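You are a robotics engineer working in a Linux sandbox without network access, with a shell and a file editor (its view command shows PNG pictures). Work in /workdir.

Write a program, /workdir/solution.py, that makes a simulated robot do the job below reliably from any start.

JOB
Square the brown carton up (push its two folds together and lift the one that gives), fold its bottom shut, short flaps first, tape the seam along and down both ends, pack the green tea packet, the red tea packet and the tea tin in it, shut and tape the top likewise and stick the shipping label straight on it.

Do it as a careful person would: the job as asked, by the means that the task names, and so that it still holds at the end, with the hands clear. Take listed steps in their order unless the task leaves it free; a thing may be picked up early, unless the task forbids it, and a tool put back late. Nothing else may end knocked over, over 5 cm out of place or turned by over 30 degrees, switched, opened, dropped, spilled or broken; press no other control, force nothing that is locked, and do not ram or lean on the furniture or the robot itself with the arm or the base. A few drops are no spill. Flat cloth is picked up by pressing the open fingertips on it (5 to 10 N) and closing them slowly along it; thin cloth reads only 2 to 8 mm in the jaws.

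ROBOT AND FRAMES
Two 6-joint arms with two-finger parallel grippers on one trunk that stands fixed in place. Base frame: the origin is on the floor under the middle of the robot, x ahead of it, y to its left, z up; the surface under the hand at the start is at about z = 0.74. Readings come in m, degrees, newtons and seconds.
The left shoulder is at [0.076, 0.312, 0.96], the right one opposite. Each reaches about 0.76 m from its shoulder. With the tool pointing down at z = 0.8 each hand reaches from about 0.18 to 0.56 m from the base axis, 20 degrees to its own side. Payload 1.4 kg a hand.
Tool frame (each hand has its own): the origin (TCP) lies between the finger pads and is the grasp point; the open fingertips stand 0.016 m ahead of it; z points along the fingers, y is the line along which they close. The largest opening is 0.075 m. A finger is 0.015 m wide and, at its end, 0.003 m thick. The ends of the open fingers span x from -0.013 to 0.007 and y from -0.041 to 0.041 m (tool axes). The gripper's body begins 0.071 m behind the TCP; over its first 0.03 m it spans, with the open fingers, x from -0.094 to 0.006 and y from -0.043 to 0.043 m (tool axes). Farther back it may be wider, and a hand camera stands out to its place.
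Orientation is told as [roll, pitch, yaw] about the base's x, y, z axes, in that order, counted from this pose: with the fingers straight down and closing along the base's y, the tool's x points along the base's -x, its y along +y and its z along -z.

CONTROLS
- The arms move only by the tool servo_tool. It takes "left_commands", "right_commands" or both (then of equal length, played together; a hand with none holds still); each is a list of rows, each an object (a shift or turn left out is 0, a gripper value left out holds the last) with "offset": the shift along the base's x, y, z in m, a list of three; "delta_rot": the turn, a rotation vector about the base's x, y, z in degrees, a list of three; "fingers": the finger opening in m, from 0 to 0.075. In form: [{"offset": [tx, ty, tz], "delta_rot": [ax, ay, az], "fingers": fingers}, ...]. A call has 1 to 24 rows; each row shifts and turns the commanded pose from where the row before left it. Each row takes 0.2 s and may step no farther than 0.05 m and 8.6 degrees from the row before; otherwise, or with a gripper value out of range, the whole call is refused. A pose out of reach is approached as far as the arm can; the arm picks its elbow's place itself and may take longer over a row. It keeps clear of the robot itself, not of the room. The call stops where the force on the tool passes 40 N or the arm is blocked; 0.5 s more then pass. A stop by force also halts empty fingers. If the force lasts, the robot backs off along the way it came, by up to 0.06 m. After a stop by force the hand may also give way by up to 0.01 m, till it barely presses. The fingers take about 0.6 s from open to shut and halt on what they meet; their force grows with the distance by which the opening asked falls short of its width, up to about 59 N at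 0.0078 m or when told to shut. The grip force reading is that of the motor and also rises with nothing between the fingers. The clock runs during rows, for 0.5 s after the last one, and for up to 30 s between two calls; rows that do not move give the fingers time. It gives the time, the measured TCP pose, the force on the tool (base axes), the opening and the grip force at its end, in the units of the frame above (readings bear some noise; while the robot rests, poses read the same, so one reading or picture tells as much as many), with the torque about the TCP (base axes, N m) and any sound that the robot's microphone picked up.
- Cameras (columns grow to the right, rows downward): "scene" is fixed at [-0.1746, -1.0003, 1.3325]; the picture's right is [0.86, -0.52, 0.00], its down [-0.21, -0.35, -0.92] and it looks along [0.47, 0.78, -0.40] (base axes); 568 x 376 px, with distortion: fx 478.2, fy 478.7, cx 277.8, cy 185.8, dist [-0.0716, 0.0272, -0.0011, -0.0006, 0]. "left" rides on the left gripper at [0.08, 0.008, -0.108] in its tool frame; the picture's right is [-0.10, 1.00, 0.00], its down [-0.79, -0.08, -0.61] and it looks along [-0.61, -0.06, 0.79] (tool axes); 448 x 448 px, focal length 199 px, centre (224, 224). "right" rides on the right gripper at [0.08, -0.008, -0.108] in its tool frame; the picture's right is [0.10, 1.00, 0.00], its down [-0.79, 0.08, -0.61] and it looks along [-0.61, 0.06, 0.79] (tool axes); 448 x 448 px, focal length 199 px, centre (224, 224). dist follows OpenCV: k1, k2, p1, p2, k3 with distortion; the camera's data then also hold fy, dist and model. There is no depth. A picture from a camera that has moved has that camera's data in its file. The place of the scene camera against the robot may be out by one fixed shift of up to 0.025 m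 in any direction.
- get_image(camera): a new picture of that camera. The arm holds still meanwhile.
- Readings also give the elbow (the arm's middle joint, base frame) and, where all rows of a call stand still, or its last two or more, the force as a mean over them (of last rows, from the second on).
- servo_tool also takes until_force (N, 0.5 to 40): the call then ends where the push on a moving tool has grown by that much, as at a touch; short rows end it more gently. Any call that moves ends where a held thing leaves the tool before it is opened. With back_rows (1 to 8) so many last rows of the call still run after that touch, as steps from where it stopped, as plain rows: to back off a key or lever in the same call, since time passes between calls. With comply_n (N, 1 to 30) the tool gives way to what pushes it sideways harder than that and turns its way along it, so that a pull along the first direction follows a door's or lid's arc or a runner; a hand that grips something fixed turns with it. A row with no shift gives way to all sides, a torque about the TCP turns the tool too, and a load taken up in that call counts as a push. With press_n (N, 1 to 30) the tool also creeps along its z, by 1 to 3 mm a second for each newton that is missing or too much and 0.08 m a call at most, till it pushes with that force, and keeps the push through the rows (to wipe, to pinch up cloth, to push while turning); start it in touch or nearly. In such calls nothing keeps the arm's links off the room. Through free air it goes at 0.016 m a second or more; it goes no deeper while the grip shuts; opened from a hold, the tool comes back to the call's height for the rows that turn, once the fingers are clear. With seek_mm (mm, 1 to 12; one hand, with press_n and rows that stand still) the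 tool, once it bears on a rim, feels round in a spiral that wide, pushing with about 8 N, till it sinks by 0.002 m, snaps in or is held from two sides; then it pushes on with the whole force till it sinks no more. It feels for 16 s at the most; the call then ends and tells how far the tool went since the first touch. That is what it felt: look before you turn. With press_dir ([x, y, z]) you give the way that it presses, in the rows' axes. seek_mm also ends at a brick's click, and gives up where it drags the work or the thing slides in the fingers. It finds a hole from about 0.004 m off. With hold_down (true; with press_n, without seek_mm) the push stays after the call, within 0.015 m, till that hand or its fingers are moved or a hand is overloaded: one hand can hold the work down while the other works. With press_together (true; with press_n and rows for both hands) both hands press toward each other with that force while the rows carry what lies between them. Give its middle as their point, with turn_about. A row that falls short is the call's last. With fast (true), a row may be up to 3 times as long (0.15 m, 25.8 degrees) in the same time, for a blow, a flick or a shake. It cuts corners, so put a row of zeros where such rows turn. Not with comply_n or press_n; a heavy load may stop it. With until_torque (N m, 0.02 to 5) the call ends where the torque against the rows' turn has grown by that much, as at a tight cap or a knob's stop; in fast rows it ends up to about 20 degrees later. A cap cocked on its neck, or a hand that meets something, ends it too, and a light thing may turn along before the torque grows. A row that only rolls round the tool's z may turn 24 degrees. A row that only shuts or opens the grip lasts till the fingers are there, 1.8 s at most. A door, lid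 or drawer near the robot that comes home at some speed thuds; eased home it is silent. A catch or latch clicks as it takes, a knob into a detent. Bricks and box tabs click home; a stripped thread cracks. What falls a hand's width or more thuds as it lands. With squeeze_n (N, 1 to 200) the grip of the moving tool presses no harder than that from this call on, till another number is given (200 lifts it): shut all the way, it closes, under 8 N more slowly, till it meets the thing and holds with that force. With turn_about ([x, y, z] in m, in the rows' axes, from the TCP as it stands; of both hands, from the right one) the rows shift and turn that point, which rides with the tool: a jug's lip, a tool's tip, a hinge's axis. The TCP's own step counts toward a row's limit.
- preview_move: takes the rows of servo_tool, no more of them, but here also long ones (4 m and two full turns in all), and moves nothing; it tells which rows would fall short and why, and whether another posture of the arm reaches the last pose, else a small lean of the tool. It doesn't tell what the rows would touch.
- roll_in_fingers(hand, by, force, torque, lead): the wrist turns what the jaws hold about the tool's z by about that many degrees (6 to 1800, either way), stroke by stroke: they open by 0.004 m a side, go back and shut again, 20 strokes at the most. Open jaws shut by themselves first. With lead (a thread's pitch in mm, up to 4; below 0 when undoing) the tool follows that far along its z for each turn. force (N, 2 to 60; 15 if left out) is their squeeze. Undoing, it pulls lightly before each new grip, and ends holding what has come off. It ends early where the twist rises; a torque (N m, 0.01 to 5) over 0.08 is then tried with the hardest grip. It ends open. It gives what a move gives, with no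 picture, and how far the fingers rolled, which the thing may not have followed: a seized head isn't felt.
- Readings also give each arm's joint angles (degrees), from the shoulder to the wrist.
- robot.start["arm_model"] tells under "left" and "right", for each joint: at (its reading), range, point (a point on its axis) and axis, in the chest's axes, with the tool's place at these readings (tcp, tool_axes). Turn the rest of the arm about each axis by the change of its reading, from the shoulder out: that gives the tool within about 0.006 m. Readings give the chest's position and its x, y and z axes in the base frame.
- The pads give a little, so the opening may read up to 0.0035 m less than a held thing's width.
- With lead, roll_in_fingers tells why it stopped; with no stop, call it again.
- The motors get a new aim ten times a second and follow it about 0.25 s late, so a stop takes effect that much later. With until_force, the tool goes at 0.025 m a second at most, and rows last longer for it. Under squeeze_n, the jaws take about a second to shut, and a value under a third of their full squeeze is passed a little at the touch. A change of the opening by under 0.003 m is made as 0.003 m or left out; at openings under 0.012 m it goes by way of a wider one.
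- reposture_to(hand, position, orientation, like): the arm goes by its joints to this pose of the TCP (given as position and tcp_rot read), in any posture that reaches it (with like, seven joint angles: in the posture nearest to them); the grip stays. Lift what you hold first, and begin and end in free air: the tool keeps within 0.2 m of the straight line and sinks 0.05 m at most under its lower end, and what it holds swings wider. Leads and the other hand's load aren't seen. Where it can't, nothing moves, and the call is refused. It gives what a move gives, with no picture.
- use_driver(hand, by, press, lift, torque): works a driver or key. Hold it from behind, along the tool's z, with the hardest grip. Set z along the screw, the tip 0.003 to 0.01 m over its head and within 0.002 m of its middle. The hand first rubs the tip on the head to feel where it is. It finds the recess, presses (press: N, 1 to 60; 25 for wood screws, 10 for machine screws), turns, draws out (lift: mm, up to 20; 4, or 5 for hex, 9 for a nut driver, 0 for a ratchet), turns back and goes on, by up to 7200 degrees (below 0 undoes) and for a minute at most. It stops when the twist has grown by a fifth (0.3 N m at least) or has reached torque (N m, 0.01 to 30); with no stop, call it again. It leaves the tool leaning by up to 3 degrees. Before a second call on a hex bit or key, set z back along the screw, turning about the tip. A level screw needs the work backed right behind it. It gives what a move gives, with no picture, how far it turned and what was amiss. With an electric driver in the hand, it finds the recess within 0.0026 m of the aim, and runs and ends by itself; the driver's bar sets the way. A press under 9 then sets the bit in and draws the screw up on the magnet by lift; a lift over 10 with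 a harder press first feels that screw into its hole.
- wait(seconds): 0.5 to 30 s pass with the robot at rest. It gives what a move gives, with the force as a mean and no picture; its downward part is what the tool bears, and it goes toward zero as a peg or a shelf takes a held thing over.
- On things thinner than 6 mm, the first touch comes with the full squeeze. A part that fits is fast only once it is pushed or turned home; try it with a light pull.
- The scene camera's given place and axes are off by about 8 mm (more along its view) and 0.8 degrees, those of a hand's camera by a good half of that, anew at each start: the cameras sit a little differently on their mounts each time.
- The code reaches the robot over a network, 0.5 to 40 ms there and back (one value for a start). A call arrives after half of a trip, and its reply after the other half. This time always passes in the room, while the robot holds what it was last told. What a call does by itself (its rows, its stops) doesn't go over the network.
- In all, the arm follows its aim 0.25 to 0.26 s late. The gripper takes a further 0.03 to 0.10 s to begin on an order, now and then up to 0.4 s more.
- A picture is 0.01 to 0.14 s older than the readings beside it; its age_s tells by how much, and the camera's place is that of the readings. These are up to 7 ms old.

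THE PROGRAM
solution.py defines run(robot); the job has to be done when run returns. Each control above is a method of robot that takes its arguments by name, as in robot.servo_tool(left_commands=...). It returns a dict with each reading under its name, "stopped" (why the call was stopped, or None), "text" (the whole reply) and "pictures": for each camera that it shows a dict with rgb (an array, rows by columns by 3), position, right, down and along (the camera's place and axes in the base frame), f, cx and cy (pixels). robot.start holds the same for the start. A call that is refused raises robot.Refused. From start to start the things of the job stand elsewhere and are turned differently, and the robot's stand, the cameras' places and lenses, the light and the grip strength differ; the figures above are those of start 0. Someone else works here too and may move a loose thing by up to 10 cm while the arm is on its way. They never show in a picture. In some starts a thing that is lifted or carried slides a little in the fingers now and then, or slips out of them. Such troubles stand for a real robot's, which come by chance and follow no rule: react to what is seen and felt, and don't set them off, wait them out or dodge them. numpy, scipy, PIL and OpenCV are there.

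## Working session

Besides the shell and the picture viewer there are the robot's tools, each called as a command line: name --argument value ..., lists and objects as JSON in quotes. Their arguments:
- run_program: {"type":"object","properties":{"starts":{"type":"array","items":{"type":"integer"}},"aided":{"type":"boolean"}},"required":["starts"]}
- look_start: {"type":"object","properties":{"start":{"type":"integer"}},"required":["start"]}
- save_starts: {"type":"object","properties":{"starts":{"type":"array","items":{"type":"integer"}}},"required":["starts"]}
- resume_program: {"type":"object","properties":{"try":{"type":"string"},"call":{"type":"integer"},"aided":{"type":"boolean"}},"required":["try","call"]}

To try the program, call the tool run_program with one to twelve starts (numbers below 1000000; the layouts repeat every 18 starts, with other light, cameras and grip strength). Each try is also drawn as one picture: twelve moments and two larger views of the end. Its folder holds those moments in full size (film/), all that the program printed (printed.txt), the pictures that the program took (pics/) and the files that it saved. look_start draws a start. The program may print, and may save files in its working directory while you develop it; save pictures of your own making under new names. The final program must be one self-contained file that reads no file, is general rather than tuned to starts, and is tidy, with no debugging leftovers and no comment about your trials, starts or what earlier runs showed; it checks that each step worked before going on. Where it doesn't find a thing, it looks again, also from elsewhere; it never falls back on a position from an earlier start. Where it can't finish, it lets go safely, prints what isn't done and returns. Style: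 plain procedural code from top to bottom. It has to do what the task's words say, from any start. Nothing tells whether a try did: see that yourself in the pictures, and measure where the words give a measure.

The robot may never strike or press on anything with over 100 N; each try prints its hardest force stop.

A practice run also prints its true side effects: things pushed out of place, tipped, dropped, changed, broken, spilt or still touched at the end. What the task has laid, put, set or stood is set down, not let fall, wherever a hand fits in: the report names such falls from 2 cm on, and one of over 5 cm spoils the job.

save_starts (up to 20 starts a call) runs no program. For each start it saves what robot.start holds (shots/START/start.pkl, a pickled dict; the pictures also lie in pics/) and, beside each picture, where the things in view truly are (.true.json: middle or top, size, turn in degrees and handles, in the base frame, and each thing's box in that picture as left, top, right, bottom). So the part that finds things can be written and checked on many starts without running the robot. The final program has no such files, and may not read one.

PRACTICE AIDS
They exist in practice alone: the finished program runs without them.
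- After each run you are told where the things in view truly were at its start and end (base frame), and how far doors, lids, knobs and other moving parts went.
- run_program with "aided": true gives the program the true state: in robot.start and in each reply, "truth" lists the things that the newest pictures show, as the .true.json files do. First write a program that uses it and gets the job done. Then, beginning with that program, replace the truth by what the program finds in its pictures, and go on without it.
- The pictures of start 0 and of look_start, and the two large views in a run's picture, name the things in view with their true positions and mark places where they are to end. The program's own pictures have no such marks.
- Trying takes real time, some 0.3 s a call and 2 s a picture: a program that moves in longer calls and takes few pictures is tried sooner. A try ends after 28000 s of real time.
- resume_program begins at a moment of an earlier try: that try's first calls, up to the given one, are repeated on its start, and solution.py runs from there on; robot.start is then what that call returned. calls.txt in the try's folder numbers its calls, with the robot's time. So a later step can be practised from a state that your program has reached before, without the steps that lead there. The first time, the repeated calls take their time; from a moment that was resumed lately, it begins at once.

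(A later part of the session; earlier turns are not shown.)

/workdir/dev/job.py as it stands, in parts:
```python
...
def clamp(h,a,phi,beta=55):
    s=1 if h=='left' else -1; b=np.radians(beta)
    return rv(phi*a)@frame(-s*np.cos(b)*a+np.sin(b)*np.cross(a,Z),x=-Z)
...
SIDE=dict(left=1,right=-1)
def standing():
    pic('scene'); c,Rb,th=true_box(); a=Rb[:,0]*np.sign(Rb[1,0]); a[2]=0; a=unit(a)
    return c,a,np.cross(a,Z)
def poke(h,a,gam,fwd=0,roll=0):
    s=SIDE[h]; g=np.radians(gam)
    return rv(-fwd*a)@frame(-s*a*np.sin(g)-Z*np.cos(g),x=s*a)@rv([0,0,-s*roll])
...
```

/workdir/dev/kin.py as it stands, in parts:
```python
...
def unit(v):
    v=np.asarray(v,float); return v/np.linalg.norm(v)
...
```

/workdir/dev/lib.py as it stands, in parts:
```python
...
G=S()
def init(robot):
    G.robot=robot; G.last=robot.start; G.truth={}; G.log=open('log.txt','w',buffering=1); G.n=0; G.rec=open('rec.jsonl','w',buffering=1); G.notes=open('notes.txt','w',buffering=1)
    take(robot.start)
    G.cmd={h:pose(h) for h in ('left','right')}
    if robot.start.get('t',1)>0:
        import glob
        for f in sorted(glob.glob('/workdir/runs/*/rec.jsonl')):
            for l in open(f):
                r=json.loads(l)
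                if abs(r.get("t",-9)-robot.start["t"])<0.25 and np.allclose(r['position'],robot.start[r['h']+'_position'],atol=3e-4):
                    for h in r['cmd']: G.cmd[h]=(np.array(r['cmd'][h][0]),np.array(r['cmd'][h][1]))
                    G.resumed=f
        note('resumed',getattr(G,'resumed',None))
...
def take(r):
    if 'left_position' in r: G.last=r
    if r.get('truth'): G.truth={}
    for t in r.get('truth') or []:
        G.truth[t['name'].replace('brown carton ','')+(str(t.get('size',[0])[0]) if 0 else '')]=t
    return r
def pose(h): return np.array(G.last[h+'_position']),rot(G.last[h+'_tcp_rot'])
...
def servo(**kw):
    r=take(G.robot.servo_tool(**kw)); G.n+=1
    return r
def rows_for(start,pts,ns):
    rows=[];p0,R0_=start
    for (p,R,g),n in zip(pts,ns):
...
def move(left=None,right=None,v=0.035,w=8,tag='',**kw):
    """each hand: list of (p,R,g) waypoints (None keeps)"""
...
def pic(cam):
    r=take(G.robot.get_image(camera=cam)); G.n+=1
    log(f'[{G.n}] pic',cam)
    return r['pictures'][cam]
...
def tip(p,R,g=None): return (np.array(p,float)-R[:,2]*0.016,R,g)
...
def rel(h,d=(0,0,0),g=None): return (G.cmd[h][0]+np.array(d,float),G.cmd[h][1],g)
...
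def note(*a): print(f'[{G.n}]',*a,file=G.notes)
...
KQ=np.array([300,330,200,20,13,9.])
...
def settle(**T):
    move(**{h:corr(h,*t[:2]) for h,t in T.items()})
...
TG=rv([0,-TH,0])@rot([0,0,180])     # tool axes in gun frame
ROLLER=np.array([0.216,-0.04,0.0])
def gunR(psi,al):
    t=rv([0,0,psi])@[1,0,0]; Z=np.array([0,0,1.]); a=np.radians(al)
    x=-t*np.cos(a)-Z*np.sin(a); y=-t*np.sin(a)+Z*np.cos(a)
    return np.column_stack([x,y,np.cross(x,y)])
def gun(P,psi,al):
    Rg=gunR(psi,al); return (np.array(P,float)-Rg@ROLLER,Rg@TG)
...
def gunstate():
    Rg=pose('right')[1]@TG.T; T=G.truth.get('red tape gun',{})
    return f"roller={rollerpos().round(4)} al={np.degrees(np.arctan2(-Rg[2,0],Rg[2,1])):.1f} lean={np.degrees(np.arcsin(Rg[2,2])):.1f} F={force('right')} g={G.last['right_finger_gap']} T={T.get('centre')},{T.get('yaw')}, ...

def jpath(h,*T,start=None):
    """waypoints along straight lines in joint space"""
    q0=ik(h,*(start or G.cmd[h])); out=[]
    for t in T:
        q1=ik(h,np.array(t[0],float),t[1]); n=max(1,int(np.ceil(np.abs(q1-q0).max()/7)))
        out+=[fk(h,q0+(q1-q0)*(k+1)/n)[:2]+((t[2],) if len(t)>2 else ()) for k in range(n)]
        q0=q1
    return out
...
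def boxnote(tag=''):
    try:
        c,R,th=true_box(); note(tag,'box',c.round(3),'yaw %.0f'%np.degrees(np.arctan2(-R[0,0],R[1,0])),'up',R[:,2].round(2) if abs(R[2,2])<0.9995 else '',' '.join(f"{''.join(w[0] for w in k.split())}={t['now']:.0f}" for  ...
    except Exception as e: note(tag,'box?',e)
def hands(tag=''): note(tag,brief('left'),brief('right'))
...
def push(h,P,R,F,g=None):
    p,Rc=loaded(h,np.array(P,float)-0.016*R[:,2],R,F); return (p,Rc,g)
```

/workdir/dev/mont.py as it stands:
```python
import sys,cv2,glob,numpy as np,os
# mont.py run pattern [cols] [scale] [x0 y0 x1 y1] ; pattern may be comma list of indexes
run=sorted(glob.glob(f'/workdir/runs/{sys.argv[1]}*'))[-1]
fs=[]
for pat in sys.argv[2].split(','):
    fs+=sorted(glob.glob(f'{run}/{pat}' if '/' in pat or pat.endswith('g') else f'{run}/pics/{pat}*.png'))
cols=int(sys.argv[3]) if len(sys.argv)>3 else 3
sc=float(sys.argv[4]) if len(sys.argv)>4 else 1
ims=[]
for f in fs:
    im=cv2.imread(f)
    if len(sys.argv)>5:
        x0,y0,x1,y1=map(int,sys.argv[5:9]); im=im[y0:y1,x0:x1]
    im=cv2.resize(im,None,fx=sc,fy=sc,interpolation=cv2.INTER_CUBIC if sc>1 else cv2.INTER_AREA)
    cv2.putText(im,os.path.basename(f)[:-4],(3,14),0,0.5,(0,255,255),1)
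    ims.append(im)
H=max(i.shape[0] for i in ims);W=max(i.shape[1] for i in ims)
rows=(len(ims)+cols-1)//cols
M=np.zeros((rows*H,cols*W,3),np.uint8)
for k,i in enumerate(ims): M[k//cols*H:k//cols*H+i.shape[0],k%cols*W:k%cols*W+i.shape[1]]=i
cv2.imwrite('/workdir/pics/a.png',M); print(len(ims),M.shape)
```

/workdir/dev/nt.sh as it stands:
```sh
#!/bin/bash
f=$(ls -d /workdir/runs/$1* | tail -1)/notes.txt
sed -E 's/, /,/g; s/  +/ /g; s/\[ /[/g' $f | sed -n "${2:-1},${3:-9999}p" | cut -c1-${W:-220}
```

```bash
cd /workdir; cat >> dev/job.py <<'E'
def fetch_gun():
    ux=rv([0,0,11])@X; H=np.array([0.409,-0.537,0.775])+0.025*ux; R=rv([0,0,28])@TG
    move(right=jpath('right',(np.array([0.40,-0.45,1.0]),rot([0,-10,-30]),0.075),(H+[0,0,0.13],R,0.075)))
    move(right=(H,R)); settle(right=(H,R))
    move(right=(None,None,0.0)); move(right=(None,None,0.0))
    move(right=rel('right',[0,0,0.15]),v=0.02); note(gunstate())
def hold_flaps(c,a,s=0.065,F=14):
    R=rv([0,0,12])@poke('left',a,45); P=c+s*a+0.054*Z
    move(left=jpath('left',tip(P+0.08*Z,R,0.075))); t=tip(P+0.04*Z,R); move(left=t); settle(left=t)
    E=G.cmd['left'][0]-t[0]
    W=[push('left',P+z*Z,R,-f*Z) for z,f in ((0.02,4),(0.0,8),(0,F))]
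    move(left=[(w[0]+E,w[1]) for w in W],v=0.01); hands('held'); boxnote()
GW=4.5
def gun_to(P,psi,al,F=(0,0,0)):
    """command with the gun's weight allowed for"""
    Rg=gunR(psi,al); P=np.array(P,float); p=P-Rg@ROLLER; R=Rg@TG
    q=ik('right',p,R); J=fk('right',q)[2]; F=np.asarray(F,float); W=GW*Z
    dq=J.T@np.r_[F+W,np.cross(P-p,F)+np.cross(Rg@[0.085,0,0],W)]/KQ+G.dq
    return fk('right',q+np.degrees(dq))[:2]
G.dq=np.zeros(6)
def gun_settle(P,psi,al):
    move(right=gun_to(P,psi,al))
    G.dq=G.dq+0.9*np.radians(ik('right',*gun(P,psi,al))-ik('right',*pose('right')))
    move(right=gun_to(P,psi,al)); note('settled',np.degrees(G.dq).round(1),gunstate())
E
cat > solution.py <<'E'
import sys; sys.path.insert(0,'/workdir/dev')
from job import *
def run(robot):
    init(robot)
    c,a,f=standing(); psi=np.degrees(np.arctan2(a[1],a[0]))
    move(left=rel('left',[0,0.05,0.03]),right=rel('right',[0,-0.05,0.0]))
    fetch_gun()
    hold_flaps(c,a)
    P=c-0.17*a+0.08*Z
    W=jpath('right',gun_to(P,psi,85))
    for w in W: note((w[0]+w[1]@TG.T@ROLLER).round(2))
    move(right=W); gun_settle(P,psi,85); pic('scene')
    P=c-0.135*a+0.012*Z; gun_settle(P,psi,85); pic('scene')
    P=c-0.12*a+0.012*Z
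    for F in (0,3,6):
        move(right=gun_to(P,psi,85,F*a),v=0.006); note(F,gunstate()); boxnote()
    pic('scene')
    for k in range(3):
        P=P+0.013*Z; move(right=gun_to(P,psi,85,6*a),v=0.005); note(gunstate()); boxnote()
    pic('scene')
    K=c-0.108*a+0.054*Z
    for t in (0,45,90):
        n=-a*np.cos(np.radians(t))+Z*np.sin(np.radians(t)); move(right=gun_to(K+0.012*n,psi,80,-6*n),v=0.005); note(t,gunstate()); boxnote()
    for k in (1,2,3):
        move(right=gun_to(K+0.012*Z+0.025*k*a,psi,75,-6*Z),v=0.008); note(gunstate()); boxnote(); pic('scene')
    pic('left')
E
```

```text
(no output)
```

resume_program --try "024_start0" --call 103 --aided true

```text
start 0: the program ran to its end; ended at 285 s after 40 calls; force stops 0; side effects: order carton back bottom is still touched; order carton front bottom is still touched; order gun is still touched; picture: runs/025_start0/film.png
truly, at the start (base frame, m): brown carton middle [0.43, -0.141, 0.742], turned -91.0 degrees; tea packet middle [0.379, 0.246, 0.768], turned -91.0 degrees; brown carton inside top [0.385, -0.141, 0.818], turned -91.0 degrees; tea packet middle [0.376, 0.084, 0.768], turned -91.0 degrees; tea tin middle [0.378, 0.165, 0.768], turned -91.0 degrees; shipping label middle [0.548, 0.162, 0.823], turned -91.0 degrees; brown carton left bottom flap middle [0.345, -0.11, 0.748], turned to 0.0 degrees (shut 90.0, open 0.0); brown carton front bottom flap middle [0.341, -0.14, 0.742], turned to 0.0 degrees (shut 90.0, open 0.0); brown carton left wall middle [0.43, -0.111, 0.748], turned to 2.0 degrees (shut 90.0, open 0.0); brown carton back bottom flap middle [0.339, -0.29, 0.751], turned to 0.0 degrees (shut 90.0, open 0.0); brown carton left top flap middle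 [0.515, -0.112, 0.748], turned to 0.0 degrees (shut 90.0, open 0.0); brown carton back wall middle [0.427, -0.291, 0.751], turned to 178.0 degrees (shut 90.0, open 0.0); brown carton right bottom flap middle [0.342, -0.32, 0.744], turned to -0.0 degrees (shut 90.0, open 0.0); brown carton front top flap middle [0.519, -0.143, 0.742], turned to 0.0 degrees (shut 90.0, open 0.0); brown carton right wall middle [0.427, -0.321, 0.744], turned to 2.0 degrees (shut 90.0, open 0.0); brown carton back top flap middle [0.516, -0.292, 0.751], turned to 0.0 degrees (shut 90.0, open 0.0)
truly, at the end (base frame, m): brown carton middle [0.35, -0.177, 0.866], turned -99.0 degrees; tea packet middle [0.379, 0.246, 0.768], turned -91.0 degrees; brown carton inside top [0.426, -0.189, 0.911], turned -99.0 degrees; tea packet middle [0.377, 0.084, 0.768], turned -91.0 degrees; tea tin middle [0.378, 0.165, 0.768], turned -91.0 degrees; shipping label middle [0.548, 0.162, 0.823], turned -91.0 degrees; brown carton left bottom flap middle [0.437, -0.121, 0.913], turned to 90.0 degrees (shut 90.0, open 0.0); brown carton left wall middle [0.442, -0.083, 0.866], turned to 90.0 degrees (shut 90.0, open 0.0); brown carton back bottom flap middle [0.465, -0.194, 0.917], turned to 90.3 degrees (shut 90.0, open 0.0); red tape gun middle [0.424, -0.229, 1.079], turned -74.0 degrees; brown carton front bottom flap middle [0.388, -0.183, 0.917], turned to 90.3 degrees (shut 90.0, open 0.0); brown carton back wall middle [0.502, -0.2, 0.866], turned to 90.0 degrees (shut 90.0, open 0.0); brown carton right bottom flap middle [0.416, -0.257, 0.913], turned to 90.0 degrees (shut 90.0, open 0.0); brown carton left top flap middle [0.442, -0.083, 0.781], turned to -0.0 degrees (shut 90.0, open 0.0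); brown carton front top flap middle [0.35, -0.177, 0.778], turned to -0.2 degrees (shut 90.0, open 0.0); brown carton right wall middle [0.411, -0.294, 0.866], turned to 90.0 degrees (shut 90.0, open 0.0)
truly, parts that move: brown carton left bottom flap turns from 90 (shut) to 0 (open) degrees: 0 at the start, 0 to 90 on the way, 90 at the end; brown carton front bottom flap turns from 90 (shut) to 0 (open) degrees: 0 at the start, 0 to 90.3 on the way, 90.3 at the end; brown carton left wall turns from 90 (shut) to 0 (open) degrees: 2 at the start, 2 to 90.5 on the way, 90 at the end; brown carton back bottom flap turns from 90 (shut) to 0 (open) degrees: 0 at the start, 0 to 90.3 on the way, 90.3 at the end; brown carton left top flap turns from 90 (shut) to 0 (open) degrees: 0 at the start, 0 to 0 on the way, -0 at the end; brown carton back wall turns from 90 (shut) to 0 (open) degrees: 178 at the start, 89.5 to 178 on the way, 90 at the end; brown carton right bottom flap turns from 90 (shut) to 0 (open) degrees: -0 at the start, -0 to 90 on the way, 90 at the end; brown carton front top flap turns from 90 (shut) to 0 (open) degrees: 0 at the start, -1.4 to 1.2 on the way, -0.2 at the end
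```

```bash
cd /workdir; dev/nt.sh 025 | sed -E 's/r=\[[^]]*\] F/F/g; s/g=0.02[0-9]*//; s/lbf.*rbf=[0-9]*//'; python3 dev/mont.py 025 '*_scene,*_left' 3 1.5 150 0 500 300
```

```text
[0] resumed None
[10] roller=[0.6399 -0.4716 0.906 ] al=106.2 lean=87.3 F=[-0.7 -1. -7.2]  T=[0.485,-0.498,0.908],23.0,8
[14] held l tip=[0.4393 -0.1255 0.9233] F=[-2 4 17] r tip=[0.434 -0.5336 0.9013] F=[2 -3 -4]
[14] box [0.426 -0.188 0.866] yaw -9 up bbf=90 btf=2 fbf=90  th 89.9
[14] [0.64 -0.43 0.95]
[14] [0.63 -0.39 0.96]
[14] [0.61 -0.35 0.97]
[14] [0.59 -0.32 0.98]
[14] [0.57 -0.29 0.98]
[14] [0.55 -0.27 0.98]
[14] [0.53 -0.25 0.97]
[14] [0.51 -0.25 0.96]
[14] [0.49 -0.24 0.96]
[14] [0.47 -0.24 0.95]
[14] [0.45 -0.25 0.94]
[14] [0.44 -0.26 0.94]
[14] [0.43 -0.28 0.94]
[14] [0.42 -0.3 0.94]
[14] [0.42 -0.32 0.94]
[14] [0.42 -0.34 0.95]
[14] [0.42 -0.36 0.96]
[18] settled [0.5 0.3 -0.1 -1.2 -1. -0.4] roller=[0.3939 -0.3521 0.9447] al=85.5 lean=0.5 F=[-1.5 0.7 -6. ]  T=[0.394,-0.389,1.091],6.0,93
[21] settled [0.1 0.3 -0.1 -2.4 -1.4 0.5] roller=[0.406 -0.323 0.8797] al=85.0 lean=-0.5 F=[-0.6 0.6 -5.6]  T=[0.403,-0.358,1.026],-10.0,94
[23] 0 roller=[0.4081 -0.319 0.8814] al=83.4 lean=-1.0 F=[-2.4 -2. -6. ]  T=[0.404,-0.353,1.029],-33.0,95
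[23] box [0.426 -0.188 0.866] yaw -9 up bbf=90 btf=2 fbf=90  th 90.0
[24] 3 roller=[0.4096 -0.3169 0.8822] al=83.7 lean=-1.1 F=[-3.1 -5.1 -7. ]  T=[0.404,-0.353,1.029],-33.0,95
[24] box [0.426 -0.188 0.866] yaw -9 up bbf=90 btf=2 fbf=90  th 90.0
[25] 6 roller=[0.4106 -0.3134 0.8822] al=84.3 lean=-1.1 F=[-3.4 -6.8 -5.5]  T=[0.404,-0.353,1.029],-33.0,95
[25] box [0.426 -0.188 0.866] yaw -9 up bbf=90 btf=2 fbf=90  th 90.0
[27] roller=[0.4147 -0.3132 0.8955] al=84.6 lean=-1.9 F=[-2.6 -6.4 -9. ]  T=[0.406,-0.354,1.042],-29.0,96
[27] box [0.426 -0.188 0.866] yaw -9 up bbf=90 btf=2 fbf=90  th 90.0
[28] roller=[0.4166 -0.3136 0.9098] al=84.9 lean=-2.1 F=[-3.2 -6.4 -8.1]  T=[0.407,-0.354,1.056],-27.0,96
[28] box [0.426 -0.188 0.866] yaw -9 up bbf=90 btf=2 fbf=90  th 90.0
[29] roller=[0.4312 -0.2426 0.9364] al=95.7 lean=-3.3 F=[-2. -0.7 -7.6]  T=[0.418,-0.309,1.074],48.0,97
[29] box [0.426 -0.188 0.866] yaw -9 up bbf=90 btf=2 fbf=90  th 90.0
[31] 0 roller=[0.4333 -0.2326 0.9378] al=92.6 lean=-3.6 F=[-3. -1. -6.1]  T=[0.421,-0.29,1.078],37.0,97
[31] box [0.426 -0.188 0.866] yaw -9 up bbf=90 btf=2 fbf=90  th 90.0
[32] 45 roller=[0.4177 -0.2478 0.9294] al=89.0 lean=-0.8 F=[-2.4 -1.5 -7.9]  T=[0.413,-0.297,1.073],27.0,95
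[32] box [0.426 -0.188 0.866] yaw -9 up bbf=90 btf=2 fbf=90  th 90.0
[33] 90 roller=[0.4068 -0.284 0.9267] al=81.7 lean=0.5 F=[-1.8 -1.2 -6. ]  T=[0.408,-0.314,1.076],-59.0,94
[33] box [0.426 -0.188 0.866] yaw -9 up bbf=90 btf=2 fbf=90  th 90.0
[34] roller=[0.4135 -0.2612 0.9276] al=76.2 lean=-0.2 F=[-1.6 -2.2 -5.1]  T=[0.416,-0.277,1.079],-74.0,94
[34] box [0.426 -0.188 0.866] yaw -9 up bbf=90 btf=2 fbf=90  th 90.0
[36] roller=[0.4176 -0.2384 0.9279] al=75.8 lean=-0.1 F=[-1.6 -1.1 -6. ]  T=[0.421,-0.254,1.079],-76.0,94
[36] box [0.426 -0.188 0.866] yaw -9 up bbf=90 btf=2 fbf=90  th 90.0
[38] roller=[0.4209 -0.2107 0.9274] al=76.5 lean=-0.3 F=[-1.6 -3.3 -5.5]  T=[0.424,-0.229,1.079],-74.0,95
[38] box [0.426 -0.188 0.866] yaw -9 up bbf=90 btf=2 fbf=90  th 90.0
9 (1350, 1575, 3)
```

View /workdir/pics/a.png

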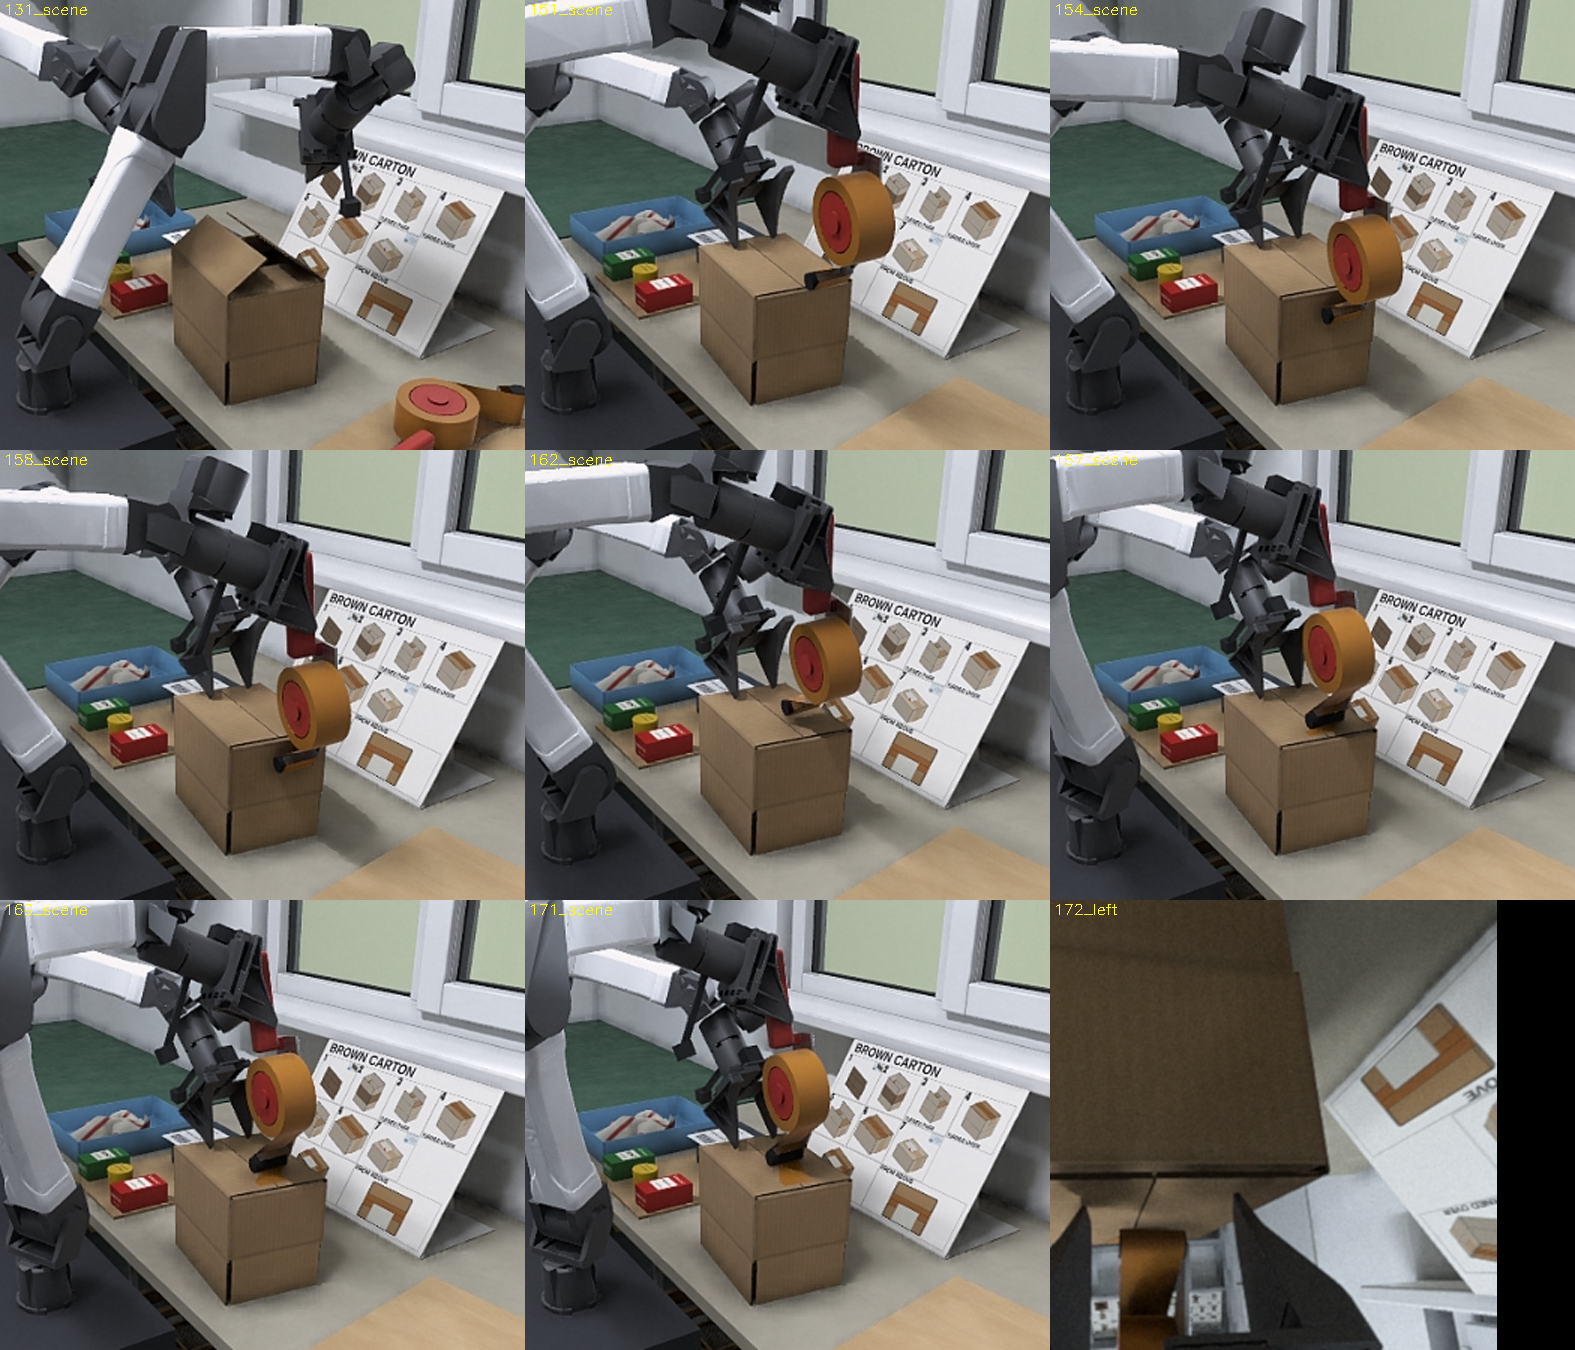

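```bash
cd /workdir; python3 dev/mont.py 025 '15[48]_scene,16?_scene,171_scene' 3 5 290 140 400 250; cp pics/a.png pics/b.png; python3 dev/mont.py 025 '172_left' 1 3 100 160 330 400;python3 - <<'E'
import cv2,numpy as np
a=cv2.imread('/workdir/pics/a.png');b=cv2.imread('/workdir/pics/b.png')
H=max(a.shape[0],b.shape[0])
p=lambda i:np.pad(i,((0,H-i.shape[0]),(0,0),(0,0)))
cv2.imwrite('/workdir/pics/a.png',cv2.resize(np.hstack([p(b),p(a)]),None,fx=0.8,fy=0.8))
E
grep -i -E "sound|heard|microph" runs/025_start0/log.txt | cut -c1-300 | head; tail -3 runs/025_start0/log.txt | cut -c1-400
```

```text
6 (1100, 1650, 3)
1 (720, 690, 3)
[34]  t=282.2 cmd=[ 0.4177 -0.2522  1.1544] r p=[0.4146, -0.2487, 1.1469] r=[-33.4, -64.4, 22.5] F=[-1.6, -2.2, -5.1] g=0.0218/58.9  heard: rip bbf=90.3 btf=1.9 fbf=90.3 lbf=90.0 lw=90.0 rbf=90.0 C=[[0.35, -0.177, 0.866], -99.0, 90]
[38]  t=284.9 cmd=[ 0.4251 -0.2016  1.1541] r p=[0.4214, -0.1989, 1.1468] r=[-33.1, -64.6, 22.4] F=[-1.6, -3.3, -5.5] g=0.0218/59.2   bbf=90.3 btf=1.9 fbf=90.3 lbf=90.0 lw=90.0 rbf=90.0 C=[[0.35, -0.177, 0.866], -99.0, 90]
[39] pic scene
[40] pic left
```

View /workdir/pics/a.png

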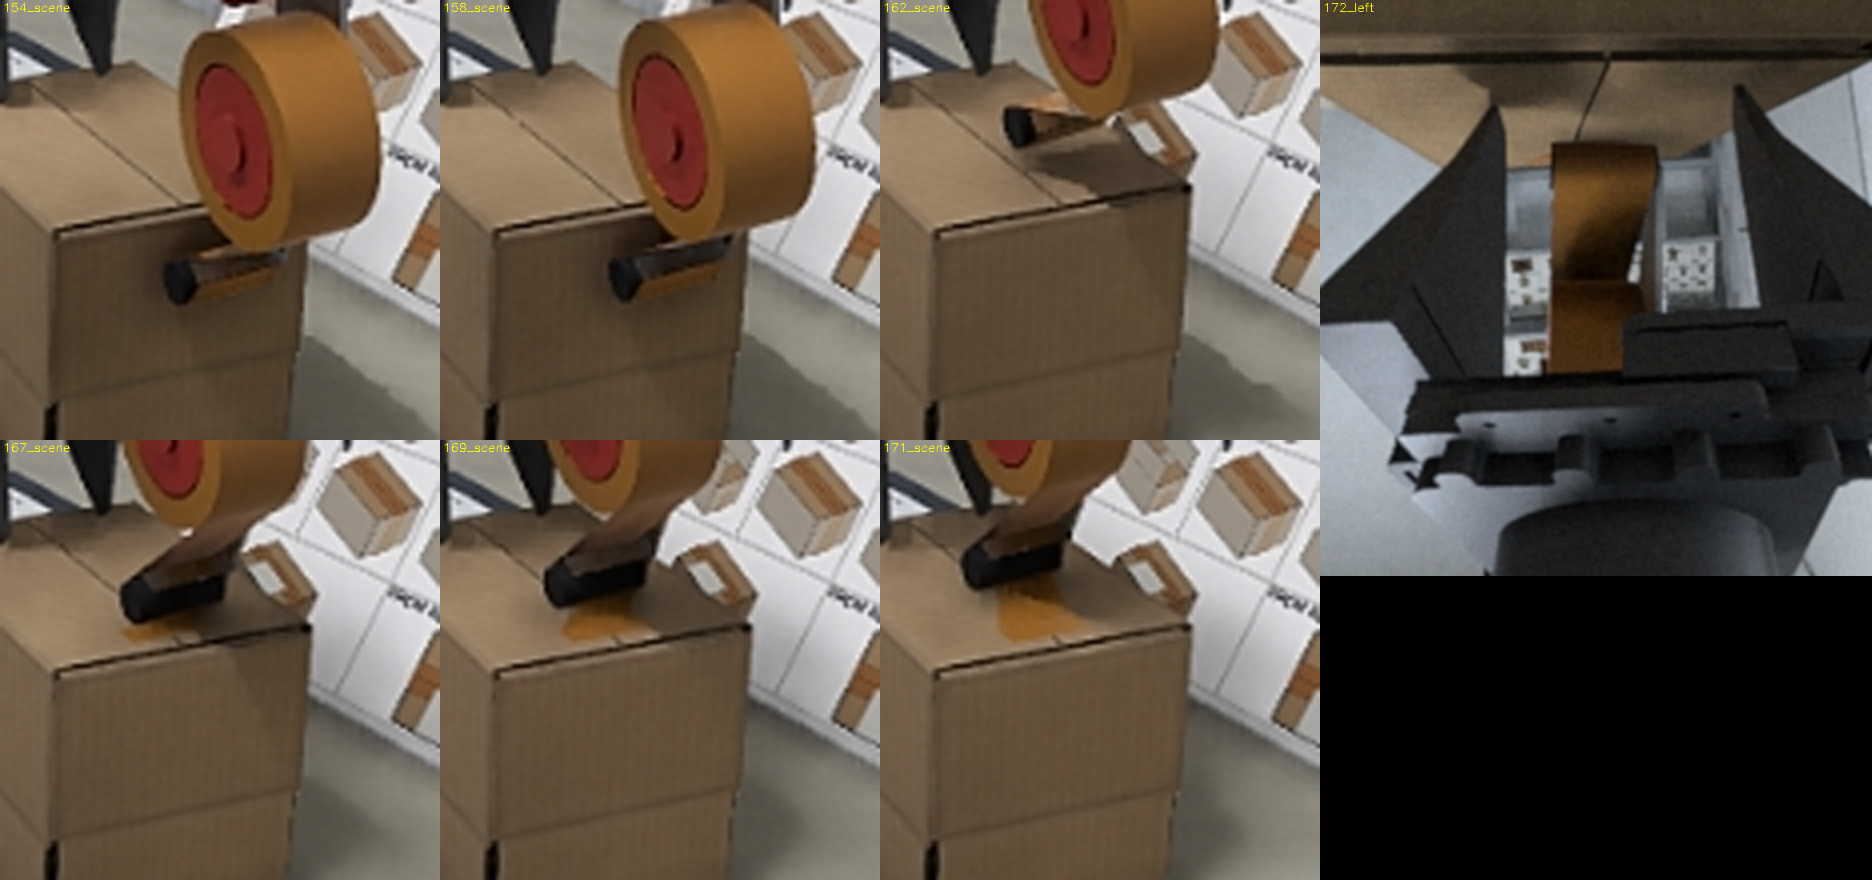

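```bash
cd /workdir; python3 - <<'E'
s=open('dev/lib.py').read()
s=s.replace("""    r=take(G.robot.servo_tool(**kw)); G.n+=1
""","""    r=take(G.robot.servo_tool(**kw)); G.n+=1
    m=re.search(r'heard: (.*)',r['text'])
    if m: note('  HEARD',m.group(1)[:60],[k for k in r if 'hear' in k or 'sound' in k]); G.heard=m.group(1)
""")
s=s.replace("""g={G.last['right_finger_gap']} T={T.get('centre')},{T.get('yaw')},{T.get('tilt')}\"""","""T={T.get('centre')},{T.get('tilt')}\"""")
s=s.replace("def init(robot):\n","def init(robot):\n    G.heard=None\n")
open('dev/lib.py','w').write(s)
E
cat > solution.py <<'E'
import sys; sys.path.insert(0,'/workdir/dev')
from job import *
def run(robot):
    init(robot)
    c,a,f=standing(); psi=np.degrees(np.arctan2(a[1],a[0]))
    G.dq=np.radians([0.1,0.3,-0.1,-2.4,-1.4,0.5])
    for al,F in ((85,10),(100,5),(115,5),(130,5),(130,9)):
        P=c-0.145*a+0.005*Z-0.012*f; gun_settle(P,psi,al)
        P=P+0.025*a
        move(right=gun_to(P,psi,al,F*a),v=0.008); note(al,F,gunstate()); pic('scene')
        move(right=gun_to(P+0.02*Z,psi,al,F*a),v=0.005); note(gunstate())
        move(right=gun_to(P+0.02*Z-0.025*a,psi,al),v=0.008); pic('scene')
        if G.heard: break
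E
```

```text
(no output)
```

resume_program --try "025_start0" --call 124 --aided true

```text
start 0: the program ran to its end; ended at 278 s after 8 calls; force stops 0; side effects: order carton back bottom is still touched; order carton front bottom is still touched; order gun is still touched; picture: runs/026_start0/film.png
truly, at the start (base frame, m): brown carton middle [0.43, -0.141, 0.742], turned -91.0 degrees; tea packet middle [0.379, 0.246, 0.768], turned -91.0 degrees; brown carton inside top [0.385, -0.141, 0.818], turned -91.0 degrees; tea packet middle [0.376, 0.084, 0.768], turned -91.0 degrees; tea tin middle [0.378, 0.165, 0.768], turned -91.0 degrees; shipping label middle [0.548, 0.162, 0.823], turned -91.0 degrees; brown carton left bottom flap middle [0.345, -0.11, 0.748], turned to 0.0 degrees (shut 90.0, open 0.0); brown carton front bottom flap middle [0.341, -0.14, 0.742], turned to 0.0 degrees (shut 90.0, open 0.0); brown carton left wall middle [0.43, -0.111, 0.748], turned to 2.0 degrees (shut 90.0, open 0.0); brown carton back bottom flap middle [0.339, -0.29, 0.751], turned to 0.0 degrees (shut 90.0, open 0.0); brown carton left top flap middle [0.515, -0.112, 0.748], turned to 0.0 degrees (shut 90.0, open 0.0); brown carton back wall middle [0.427, -0.291, 0.751], turned to 178.0 degrees (shut 90.0, open 0.0); brown carton right bottom flap middle [0.342, -0.32, 0.744], turned to -0.0 degrees (shut 90.0, open 0.0); brown carton front top flap middle [0.519, -0.143, 0.742], turned to 0.0 degrees (shut 90.0, open 0.0); brown carton right wall middle [0.427, -0.321, 0.744], turned to 2.0 degrees (shut 90.0, open 0.0); brown carton back top flap middle [0.516, -0.292, 0.751], turned to 0.0 degrees (shut 90.0, open 0.0)
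truly, at the end (base frame, m): brown carton middle [0.349, -0.177, 0.866], turned -99.0 degrees; tea packet middle [0.379, 0.246, 0.768], turned -91.0 degrees; brown carton inside top [0.425, -0.189, 0.911], turned -99.0 degrees; tea packet middle [0.377, 0.084, 0.768], turned -91.0 degrees; tea tin middle [0.378, 0.165, 0.768], turned -91.0 degrees; shipping label middle [0.548, 0.162, 0.823], turned -91.0 degrees; brown carton left bottom flap middle [0.436, -0.12, 0.913], turned to 90.0 degrees (shut 90.0, open 0.0); brown carton back bottom flap middle [0.464, -0.194, 0.917], turned to 90.3 degrees (shut 90.0, open 0.0); red tape gun middle [0.39, -0.366, 1.042], turned 6.0 degrees; brown carton front bottom flap middle [0.387, -0.183, 0.917], turned to 90.3 degrees (shut 90.0, open 0.0); brown carton right bottom flap middle [0.415, -0.256, 0.913], turned to 90.0 degrees (shut 90.0, open 0.0); brown carton front top flap middle [0.349, -0.177, 0.778], turned to -0.3 degrees (shut 90.0, open 0.0); brown carton right wall middle [0.409, -0.294, 0.866], turned to 90.3 degrees (shut 90.0, open 0.0); brown carton right top flap middle [0.409, -0.294, 0.782], turned to 0.0 degrees (shut 90.0, open 0.0); parts board middle [0.478, 0.163, 0.744], turned -91.0 degrees; label feeder middle [0.574, 0.162, 0.785], turned -91.0 degrees
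truly, parts that move: brown carton left bottom flap turns from 90 (shut) to 0 (open) degrees: 0 at the start, 0 to 90 on the way, 90 at the end; brown carton front bottom flap turns from 90 (shut) to 0 (open) degrees: 0 at the start, 0 to 90.3 on the way, 90.3 at the end; brown carton left wall turns from 90 (shut) to 0 (open) degrees: 2 at the start, 2 to 2 on the way, 2 at the end; brown carton back bottom flap turns from 90 (shut) to 0 (open) degrees: 0 at the start, 0 to 90.3 on the way, 90.3 at the end; brown carton left top flap turns from 90 (shut) to 0 (open) degrees: 0 at the start, 0 to 0 on the way, 0 at the end; brown carton back wall turns from 90 (shut) to 0 (open) degrees: 178 at the start, 89.7 to 178 on the way, 89.7 at the end; brown carton right bottom flap turns from 90 (shut) to 0 (open) degrees: -0 at the start, -0 to 90 on the way, 90 at the end; brown carton front top flap turns from 90 (shut) to 0 (open) degrees: 0 at the start, -0.3 to 1.2 on the way, -0.3 at the end
```

```bash
cd /workdir; dev/nt.sh 026; python3 dev/mont.py 026 '*_scene' 4 3 280 120 420 270
```

```text
[0] resumed None
[3] settled [-0.7 -0.2 1.1 1.5 1.2 -0.5] roller=[0.4107 -0.3336 0.8848] al=85.7 lean=-3.4 F=[3.3 -0.5 -2.7] T=[0.396,-0.37,1.031],94
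[4] HEARD rip ['heard']
[4] 85 10 roller=[0.4086 -0.3045 0.881 ] al=85.9 lean=-2.4 F=[-3.5 -10.9 -4.2] T=[0.395,-0.351,1.028],93
[6] roller=[0.4065 -0.2995 0.8988] al=86.6 lean=-1.9 F=[-2.9 -9.8 -8.5] T=[0.393,-0.348,1.045],93
[7] HEARD rip ['heard']
3 (450, 1680, 3)
```

View /workdir/pics/a.png

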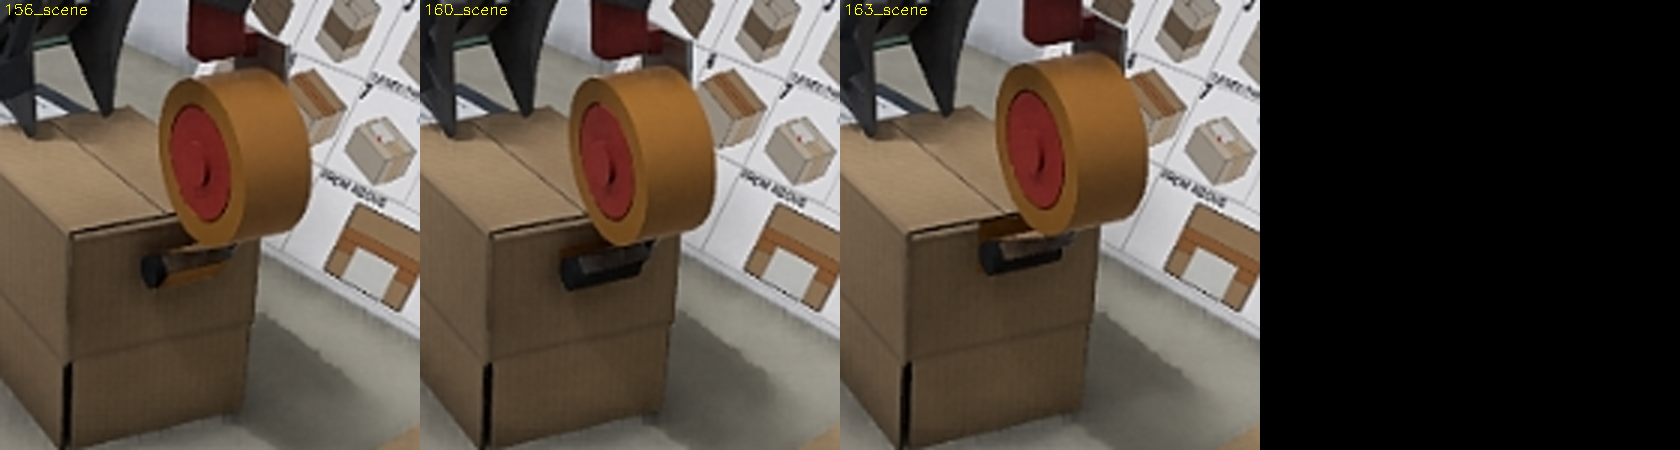

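```bash
cd /workdir; cat >> dev/job.py <<'E'
def shift(target,psi,F=4,phi=45,dz=0.02):
    c,a,f=standing(); P=c+dz*Z; a1=rv([0,0,psi])@X; Q=np.array([*target,P[2]])
    def at(P,a,gap,F): return {h:push(h,P+s*(0.108+gap)*a,clamp(h,a,phi),-s*F*a,0.0) for h,s in SIDE.items()}
    T=at(P+0.1*Z,a,0.05,0); move(**{h:jpath(h,T[h]) for h in T})
    T=at(P,a,0.02,0); move(**T); settle(**T); E={h:G.cmd[h][0]-T[h][0] for h in T}
    def go(W,**kw): move(**{h:[(w[h][0]+E[h],)+w[h][1:] for w in W] for h in SIDE},**kw)
    go([at(P,a,0,F)],v=0.008)
    go([at(P+(Q-P)*k+0.004*Z,unit(a+(a1-a)*k),0,F) for k in (0.25,0.5,0.75,1)]+[at(Q,a1,0,F)],v=0.01,w=3)
    go([at(Q,a1,0.025,0)],v=0.008); go([at(Q+0.1*Z,a1,0.06,0)]); boxnote('shifted')
def stroke1(c,a,al0=105):
    f=np.cross(a,Z); psi=np.degrees(np.arctan2(a[1],a[0])); c=c-0.012*f
    P=c-0.2*a+0.12*Z
    move(right=jpath('right',gun_to(c-0.25*a+0.17*Z+0.1*f,psi,85),gun_to(P,psi,90))); gun_settle(c-0.15*a,psi,al0)
    P=c-0.128*a
    for F in (2,5,8,11):
        move(right=gun_to(P,psi,al0,F*a),v=0.006); note(F,gunstate())
        if G.heard: break
    for z,F,al in ((0.02,7,al0),(0.04,5,al0),(0.054,2,al0-5)):
        move(right=gun_to(P+z*Z,psi,al,F*a),v=0.006); note(z,gunstate())
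    pic('scene')
    for s,z,F,al in ((-0.125,0.064,0,95),(-0.11,0.062,3,85),(-0.08,0.06,6,75),(-0.05,0.06,6,75),(-0.02,0.06,6,75)):
        move(right=gun_to(c+s*a+z*Z,psi,al,-F*Z),v=0.008); note(s,gunstate())
    boxnote(); pic('scene'); pic('left')
E
cat > solution.py <<'E'
import sys; sys.path.insert(0,'/workdir/dev')
from job import *
def run(robot):
    init(robot)
    shift((0.42,-0.16),112)
    c,a,f=standing(); psi=np.degrees(np.arctan2(a[1],a[0]))
    move(right=rel('right',[0,-0.05,0.0]))
    fetch_gun()
    hold_flaps(c,a)
    c,a,f=standing()
    G.dq=np.radians([0.1,0.3,-0.1,-1.5,-1.0,0.0])
    stroke1(c,a)
    move(left=[rel('left',[0,0,0.02]),rel('left',0.04*a+0.05*Z)],v=0.01); boxnote('left off')
    move(left=jpath('left',(np.array([0.3,0.45,1.05]),rot([0,-40,20])))); boxnote('left away'); pic('scene')
    c=c-0.012*f
    for s,al in ((0.01,65),(0.04,55),(0.07,45),(0.1,35)):
        move(right=gun_to(c+s*a+0.06*Z,psi,al,-8*Z),v=0.008); note(s,gunstate()); boxnote()
    pic('scene')
E
```

```text
(no output)
```

resume_program --try "024_start0" --call 103 --aided true

```text
start 0: the program crashed; ended at 245 s after 9 calls; force stops 0; side effects: none; picture: runs/027_start0/film.png
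truly, at the start (base frame, m): brown carton middle [0.43, -0.141, 0.742], turned -91.0 degrees; tea packet middle [0.379, 0.246, 0.768], turned -91.0 degrees; brown carton inside top [0.385, -0.141, 0.818], turned -91.0 degrees; tea packet middle [0.376, 0.084, 0.768], turned -91.0 degrees; tea tin middle [0.378, 0.165, 0.768], turned -91.0 degrees; shipping label middle [0.548, 0.162, 0.823], turned -91.0 degrees; brown carton left bottom flap middle [0.345, -0.11, 0.748], turned to 0.0 degrees (shut 90.0, open 0.0); brown carton front bottom flap middle [0.341, -0.14, 0.742], turned to 0.0 degrees (shut 90.0, open 0.0); brown carton left wall middle [0.43, -0.111, 0.748], turned to 2.0 degrees (shut 90.0, open 0.0); brown carton back bottom flap middle [0.339, -0.29, 0.751], turned to 0.0 degrees (shut 90.0, open 0.0); brown carton left top flap middle [0.515, -0.112, 0.748], turned to 0.0 degrees (shut 90.0, open 0.0); brown carton back wall middle [0.427, -0.291, 0.751], turned to 178.0 degrees (shut 90.0, open 0.0); brown carton right bottom flap middle [0.342, -0.32, 0.744], turned to -0.0 degrees (shut 90.0, open 0.0); brown carton front top flap middle [0.519, -0.143, 0.742], turned to 0.0 degrees (shut 90.0, open 0.0); brown carton right wall middle [0.427, -0.321, 0.744], turned to 2.0 degrees (shut 90.0, open 0.0); brown carton back top flap middle [0.516, -0.292, 0.751], turned to 0.0 degrees (shut 90.0, open 0.0)
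truly, at the end (base frame, m): brown carton middle [0.351, -0.187, 0.866], turned -68.0 degrees; brown carton inside top [0.422, -0.158, 0.911], turned -68.0 degrees; tea packet middle [0.377, 0.084, 0.768], turned -91.0 degrees; tea tin middle [0.378, 0.165, 0.768], turned -91.0 degrees; brown carton left bottom flap middle [0.396, -0.097, 0.914], turned to 89.0 degrees (shut 90.0, open 0.0); brown carton right bottom flap middle [0.449, -0.223, 0.914], turned to 88.5 degrees (shut 90.0, open 0.0); brown carton right wall middle [0.463, -0.259, 0.866], turned to 88.1 degrees (shut 90.0, open 0.0); brown carton front bottom flap middle [0.379, -0.175, 0.94], turned to 53.0 degrees (shut 90.0, open 0.0); brown carton back bottom flap middle [0.467, -0.145, 0.941], turned to 52.1 degrees (shut 90.0, open 0.0); brown carton back wall middle [0.495, -0.134, 0.866], turned to 91.9 degrees (shut 90.0, open 0.0); brown carton right top flap middle [0.463, -0.259, 0.782], turned to 0.0 degrees (shut 90.0, open 0.0); brown carton front top flap middle [0.351, -0.186, 0.778], turned to 0.4 degrees (shut 90.0, open 0.0); red tape gun middle [0.499, -0.506, 0.777], turned 9.0 degrees; parts board middle [0.501, -0.509, 0.744], turned -81.0 degrees; parts board middle [0.478, 0.163, 0.744], turned -91.0 degrees; leaflet middle [0.771, -0.123, 0.873], turned -90.0 degrees
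truly, parts that move: brown carton left bottom flap turns from 90 (shut) to 0 (open) degrees: 0 at the start, 0 to 89.1 on the way, 89 at the end; brown carton front bottom flap turns from 90 (shut) to 0 (open) degrees: 0 at the start, 0 to 53.1 on the way, 53 at the end; brown carton left wall turns from 90 (shut) to 0 (open) degrees: 2 at the start, 2 to 2 on the way, 2 at the end; brown carton back bottom flap turns from 90 (shut) to 0 (open) degrees: 0 at the start, 0 to 52.9 on the way, 52.1 at the end; brown carton left top flap turns from 90 (shut) to 0 (open) degrees: 0 at the start, 0 to 0 on the way, 0 at the end; brown carton back wall turns from 90 (shut) to 0 (open) degrees: 178 at the start, 90.1 to 178 on the way, 91.9 at the end; brown carton right bottom flap turns from 90 (shut) to 0 (open) degrees: -0 at the start, -0 to 88.5 on the way, 88.5 at the end; brown carton front top flap turns from 90 (shut) to 0 (open) degrees: 0 at the start, 0 to 1.2 on the way, 0.4 at the end
Traceback (most recent call last):
  File "solution.py", line 7, in run
    move(right=rel('right',[0,-0.05,0.0]))
    ~~~~^^^^^^^^^^^^^^^^^^^^^^^^^^^^^^^^^^
  File "/workdir/dev/lib.py", line 59, in move
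    if margin(h,p,R)<0: note('  !! out of range',h,p,rpy_of(R),ik(h,p,R)); raise RuntimeError('range')
                                                                           ^^^^^^^^^^^^^^^^^^^^^^^^^^^
RuntimeError: range
```

```bash
cd /workdir; dev/nt.sh 027 | sed -E 's/r=\[[^]]*\] F/F/g; s/lbf.*rbf=[0-9]*//'; python3 dev/mont.py 027 '*_scene,*_left' 4 1.6 170 30 450 290
```

```text
[0] resumed None
[8] shifted box [0.423 -0.16 0.866] yaw 22 up bbf=52 btf=1 fbf=53  th 88.1
[9] !! out of range right [0.4823 -0.3793 0.9969] [35. -45. 22.] [-25.7984 42.2631 51.7385 89.5358 144.526 -64.5033]
2 (416, 1792, 3)
```

View /workdir/pics/a.png

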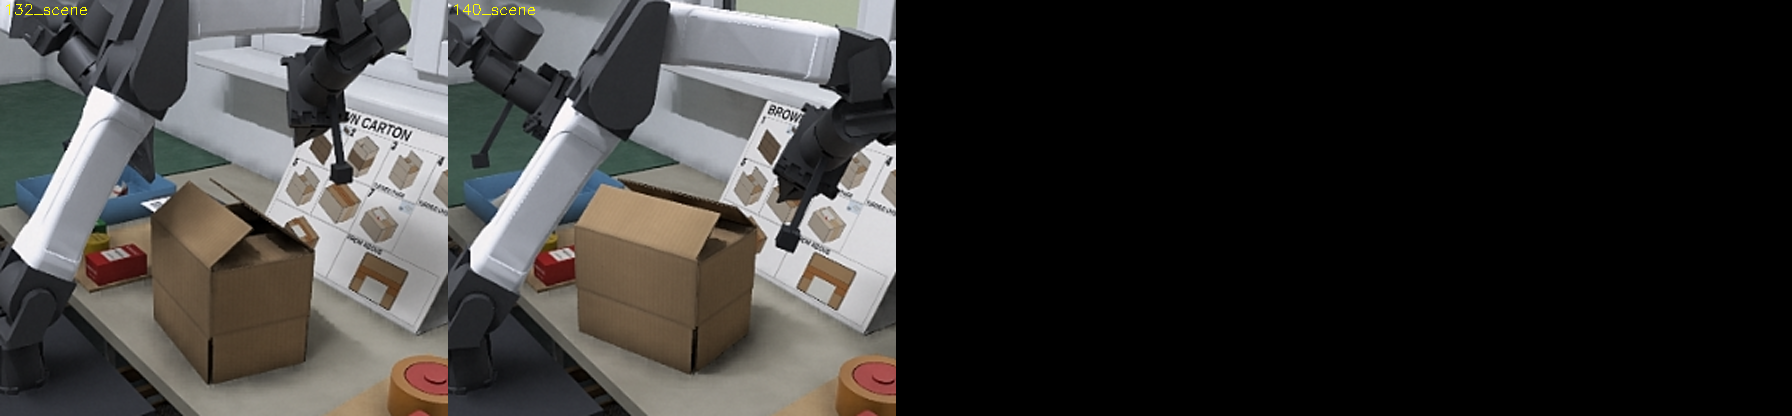

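```bash
cd /workdir; sed -i '/shift((0.42/d; /move(right=rel(.right.,\[0,-0.05,0.0\]))/d' solution.py
```

```text
(no output)
```

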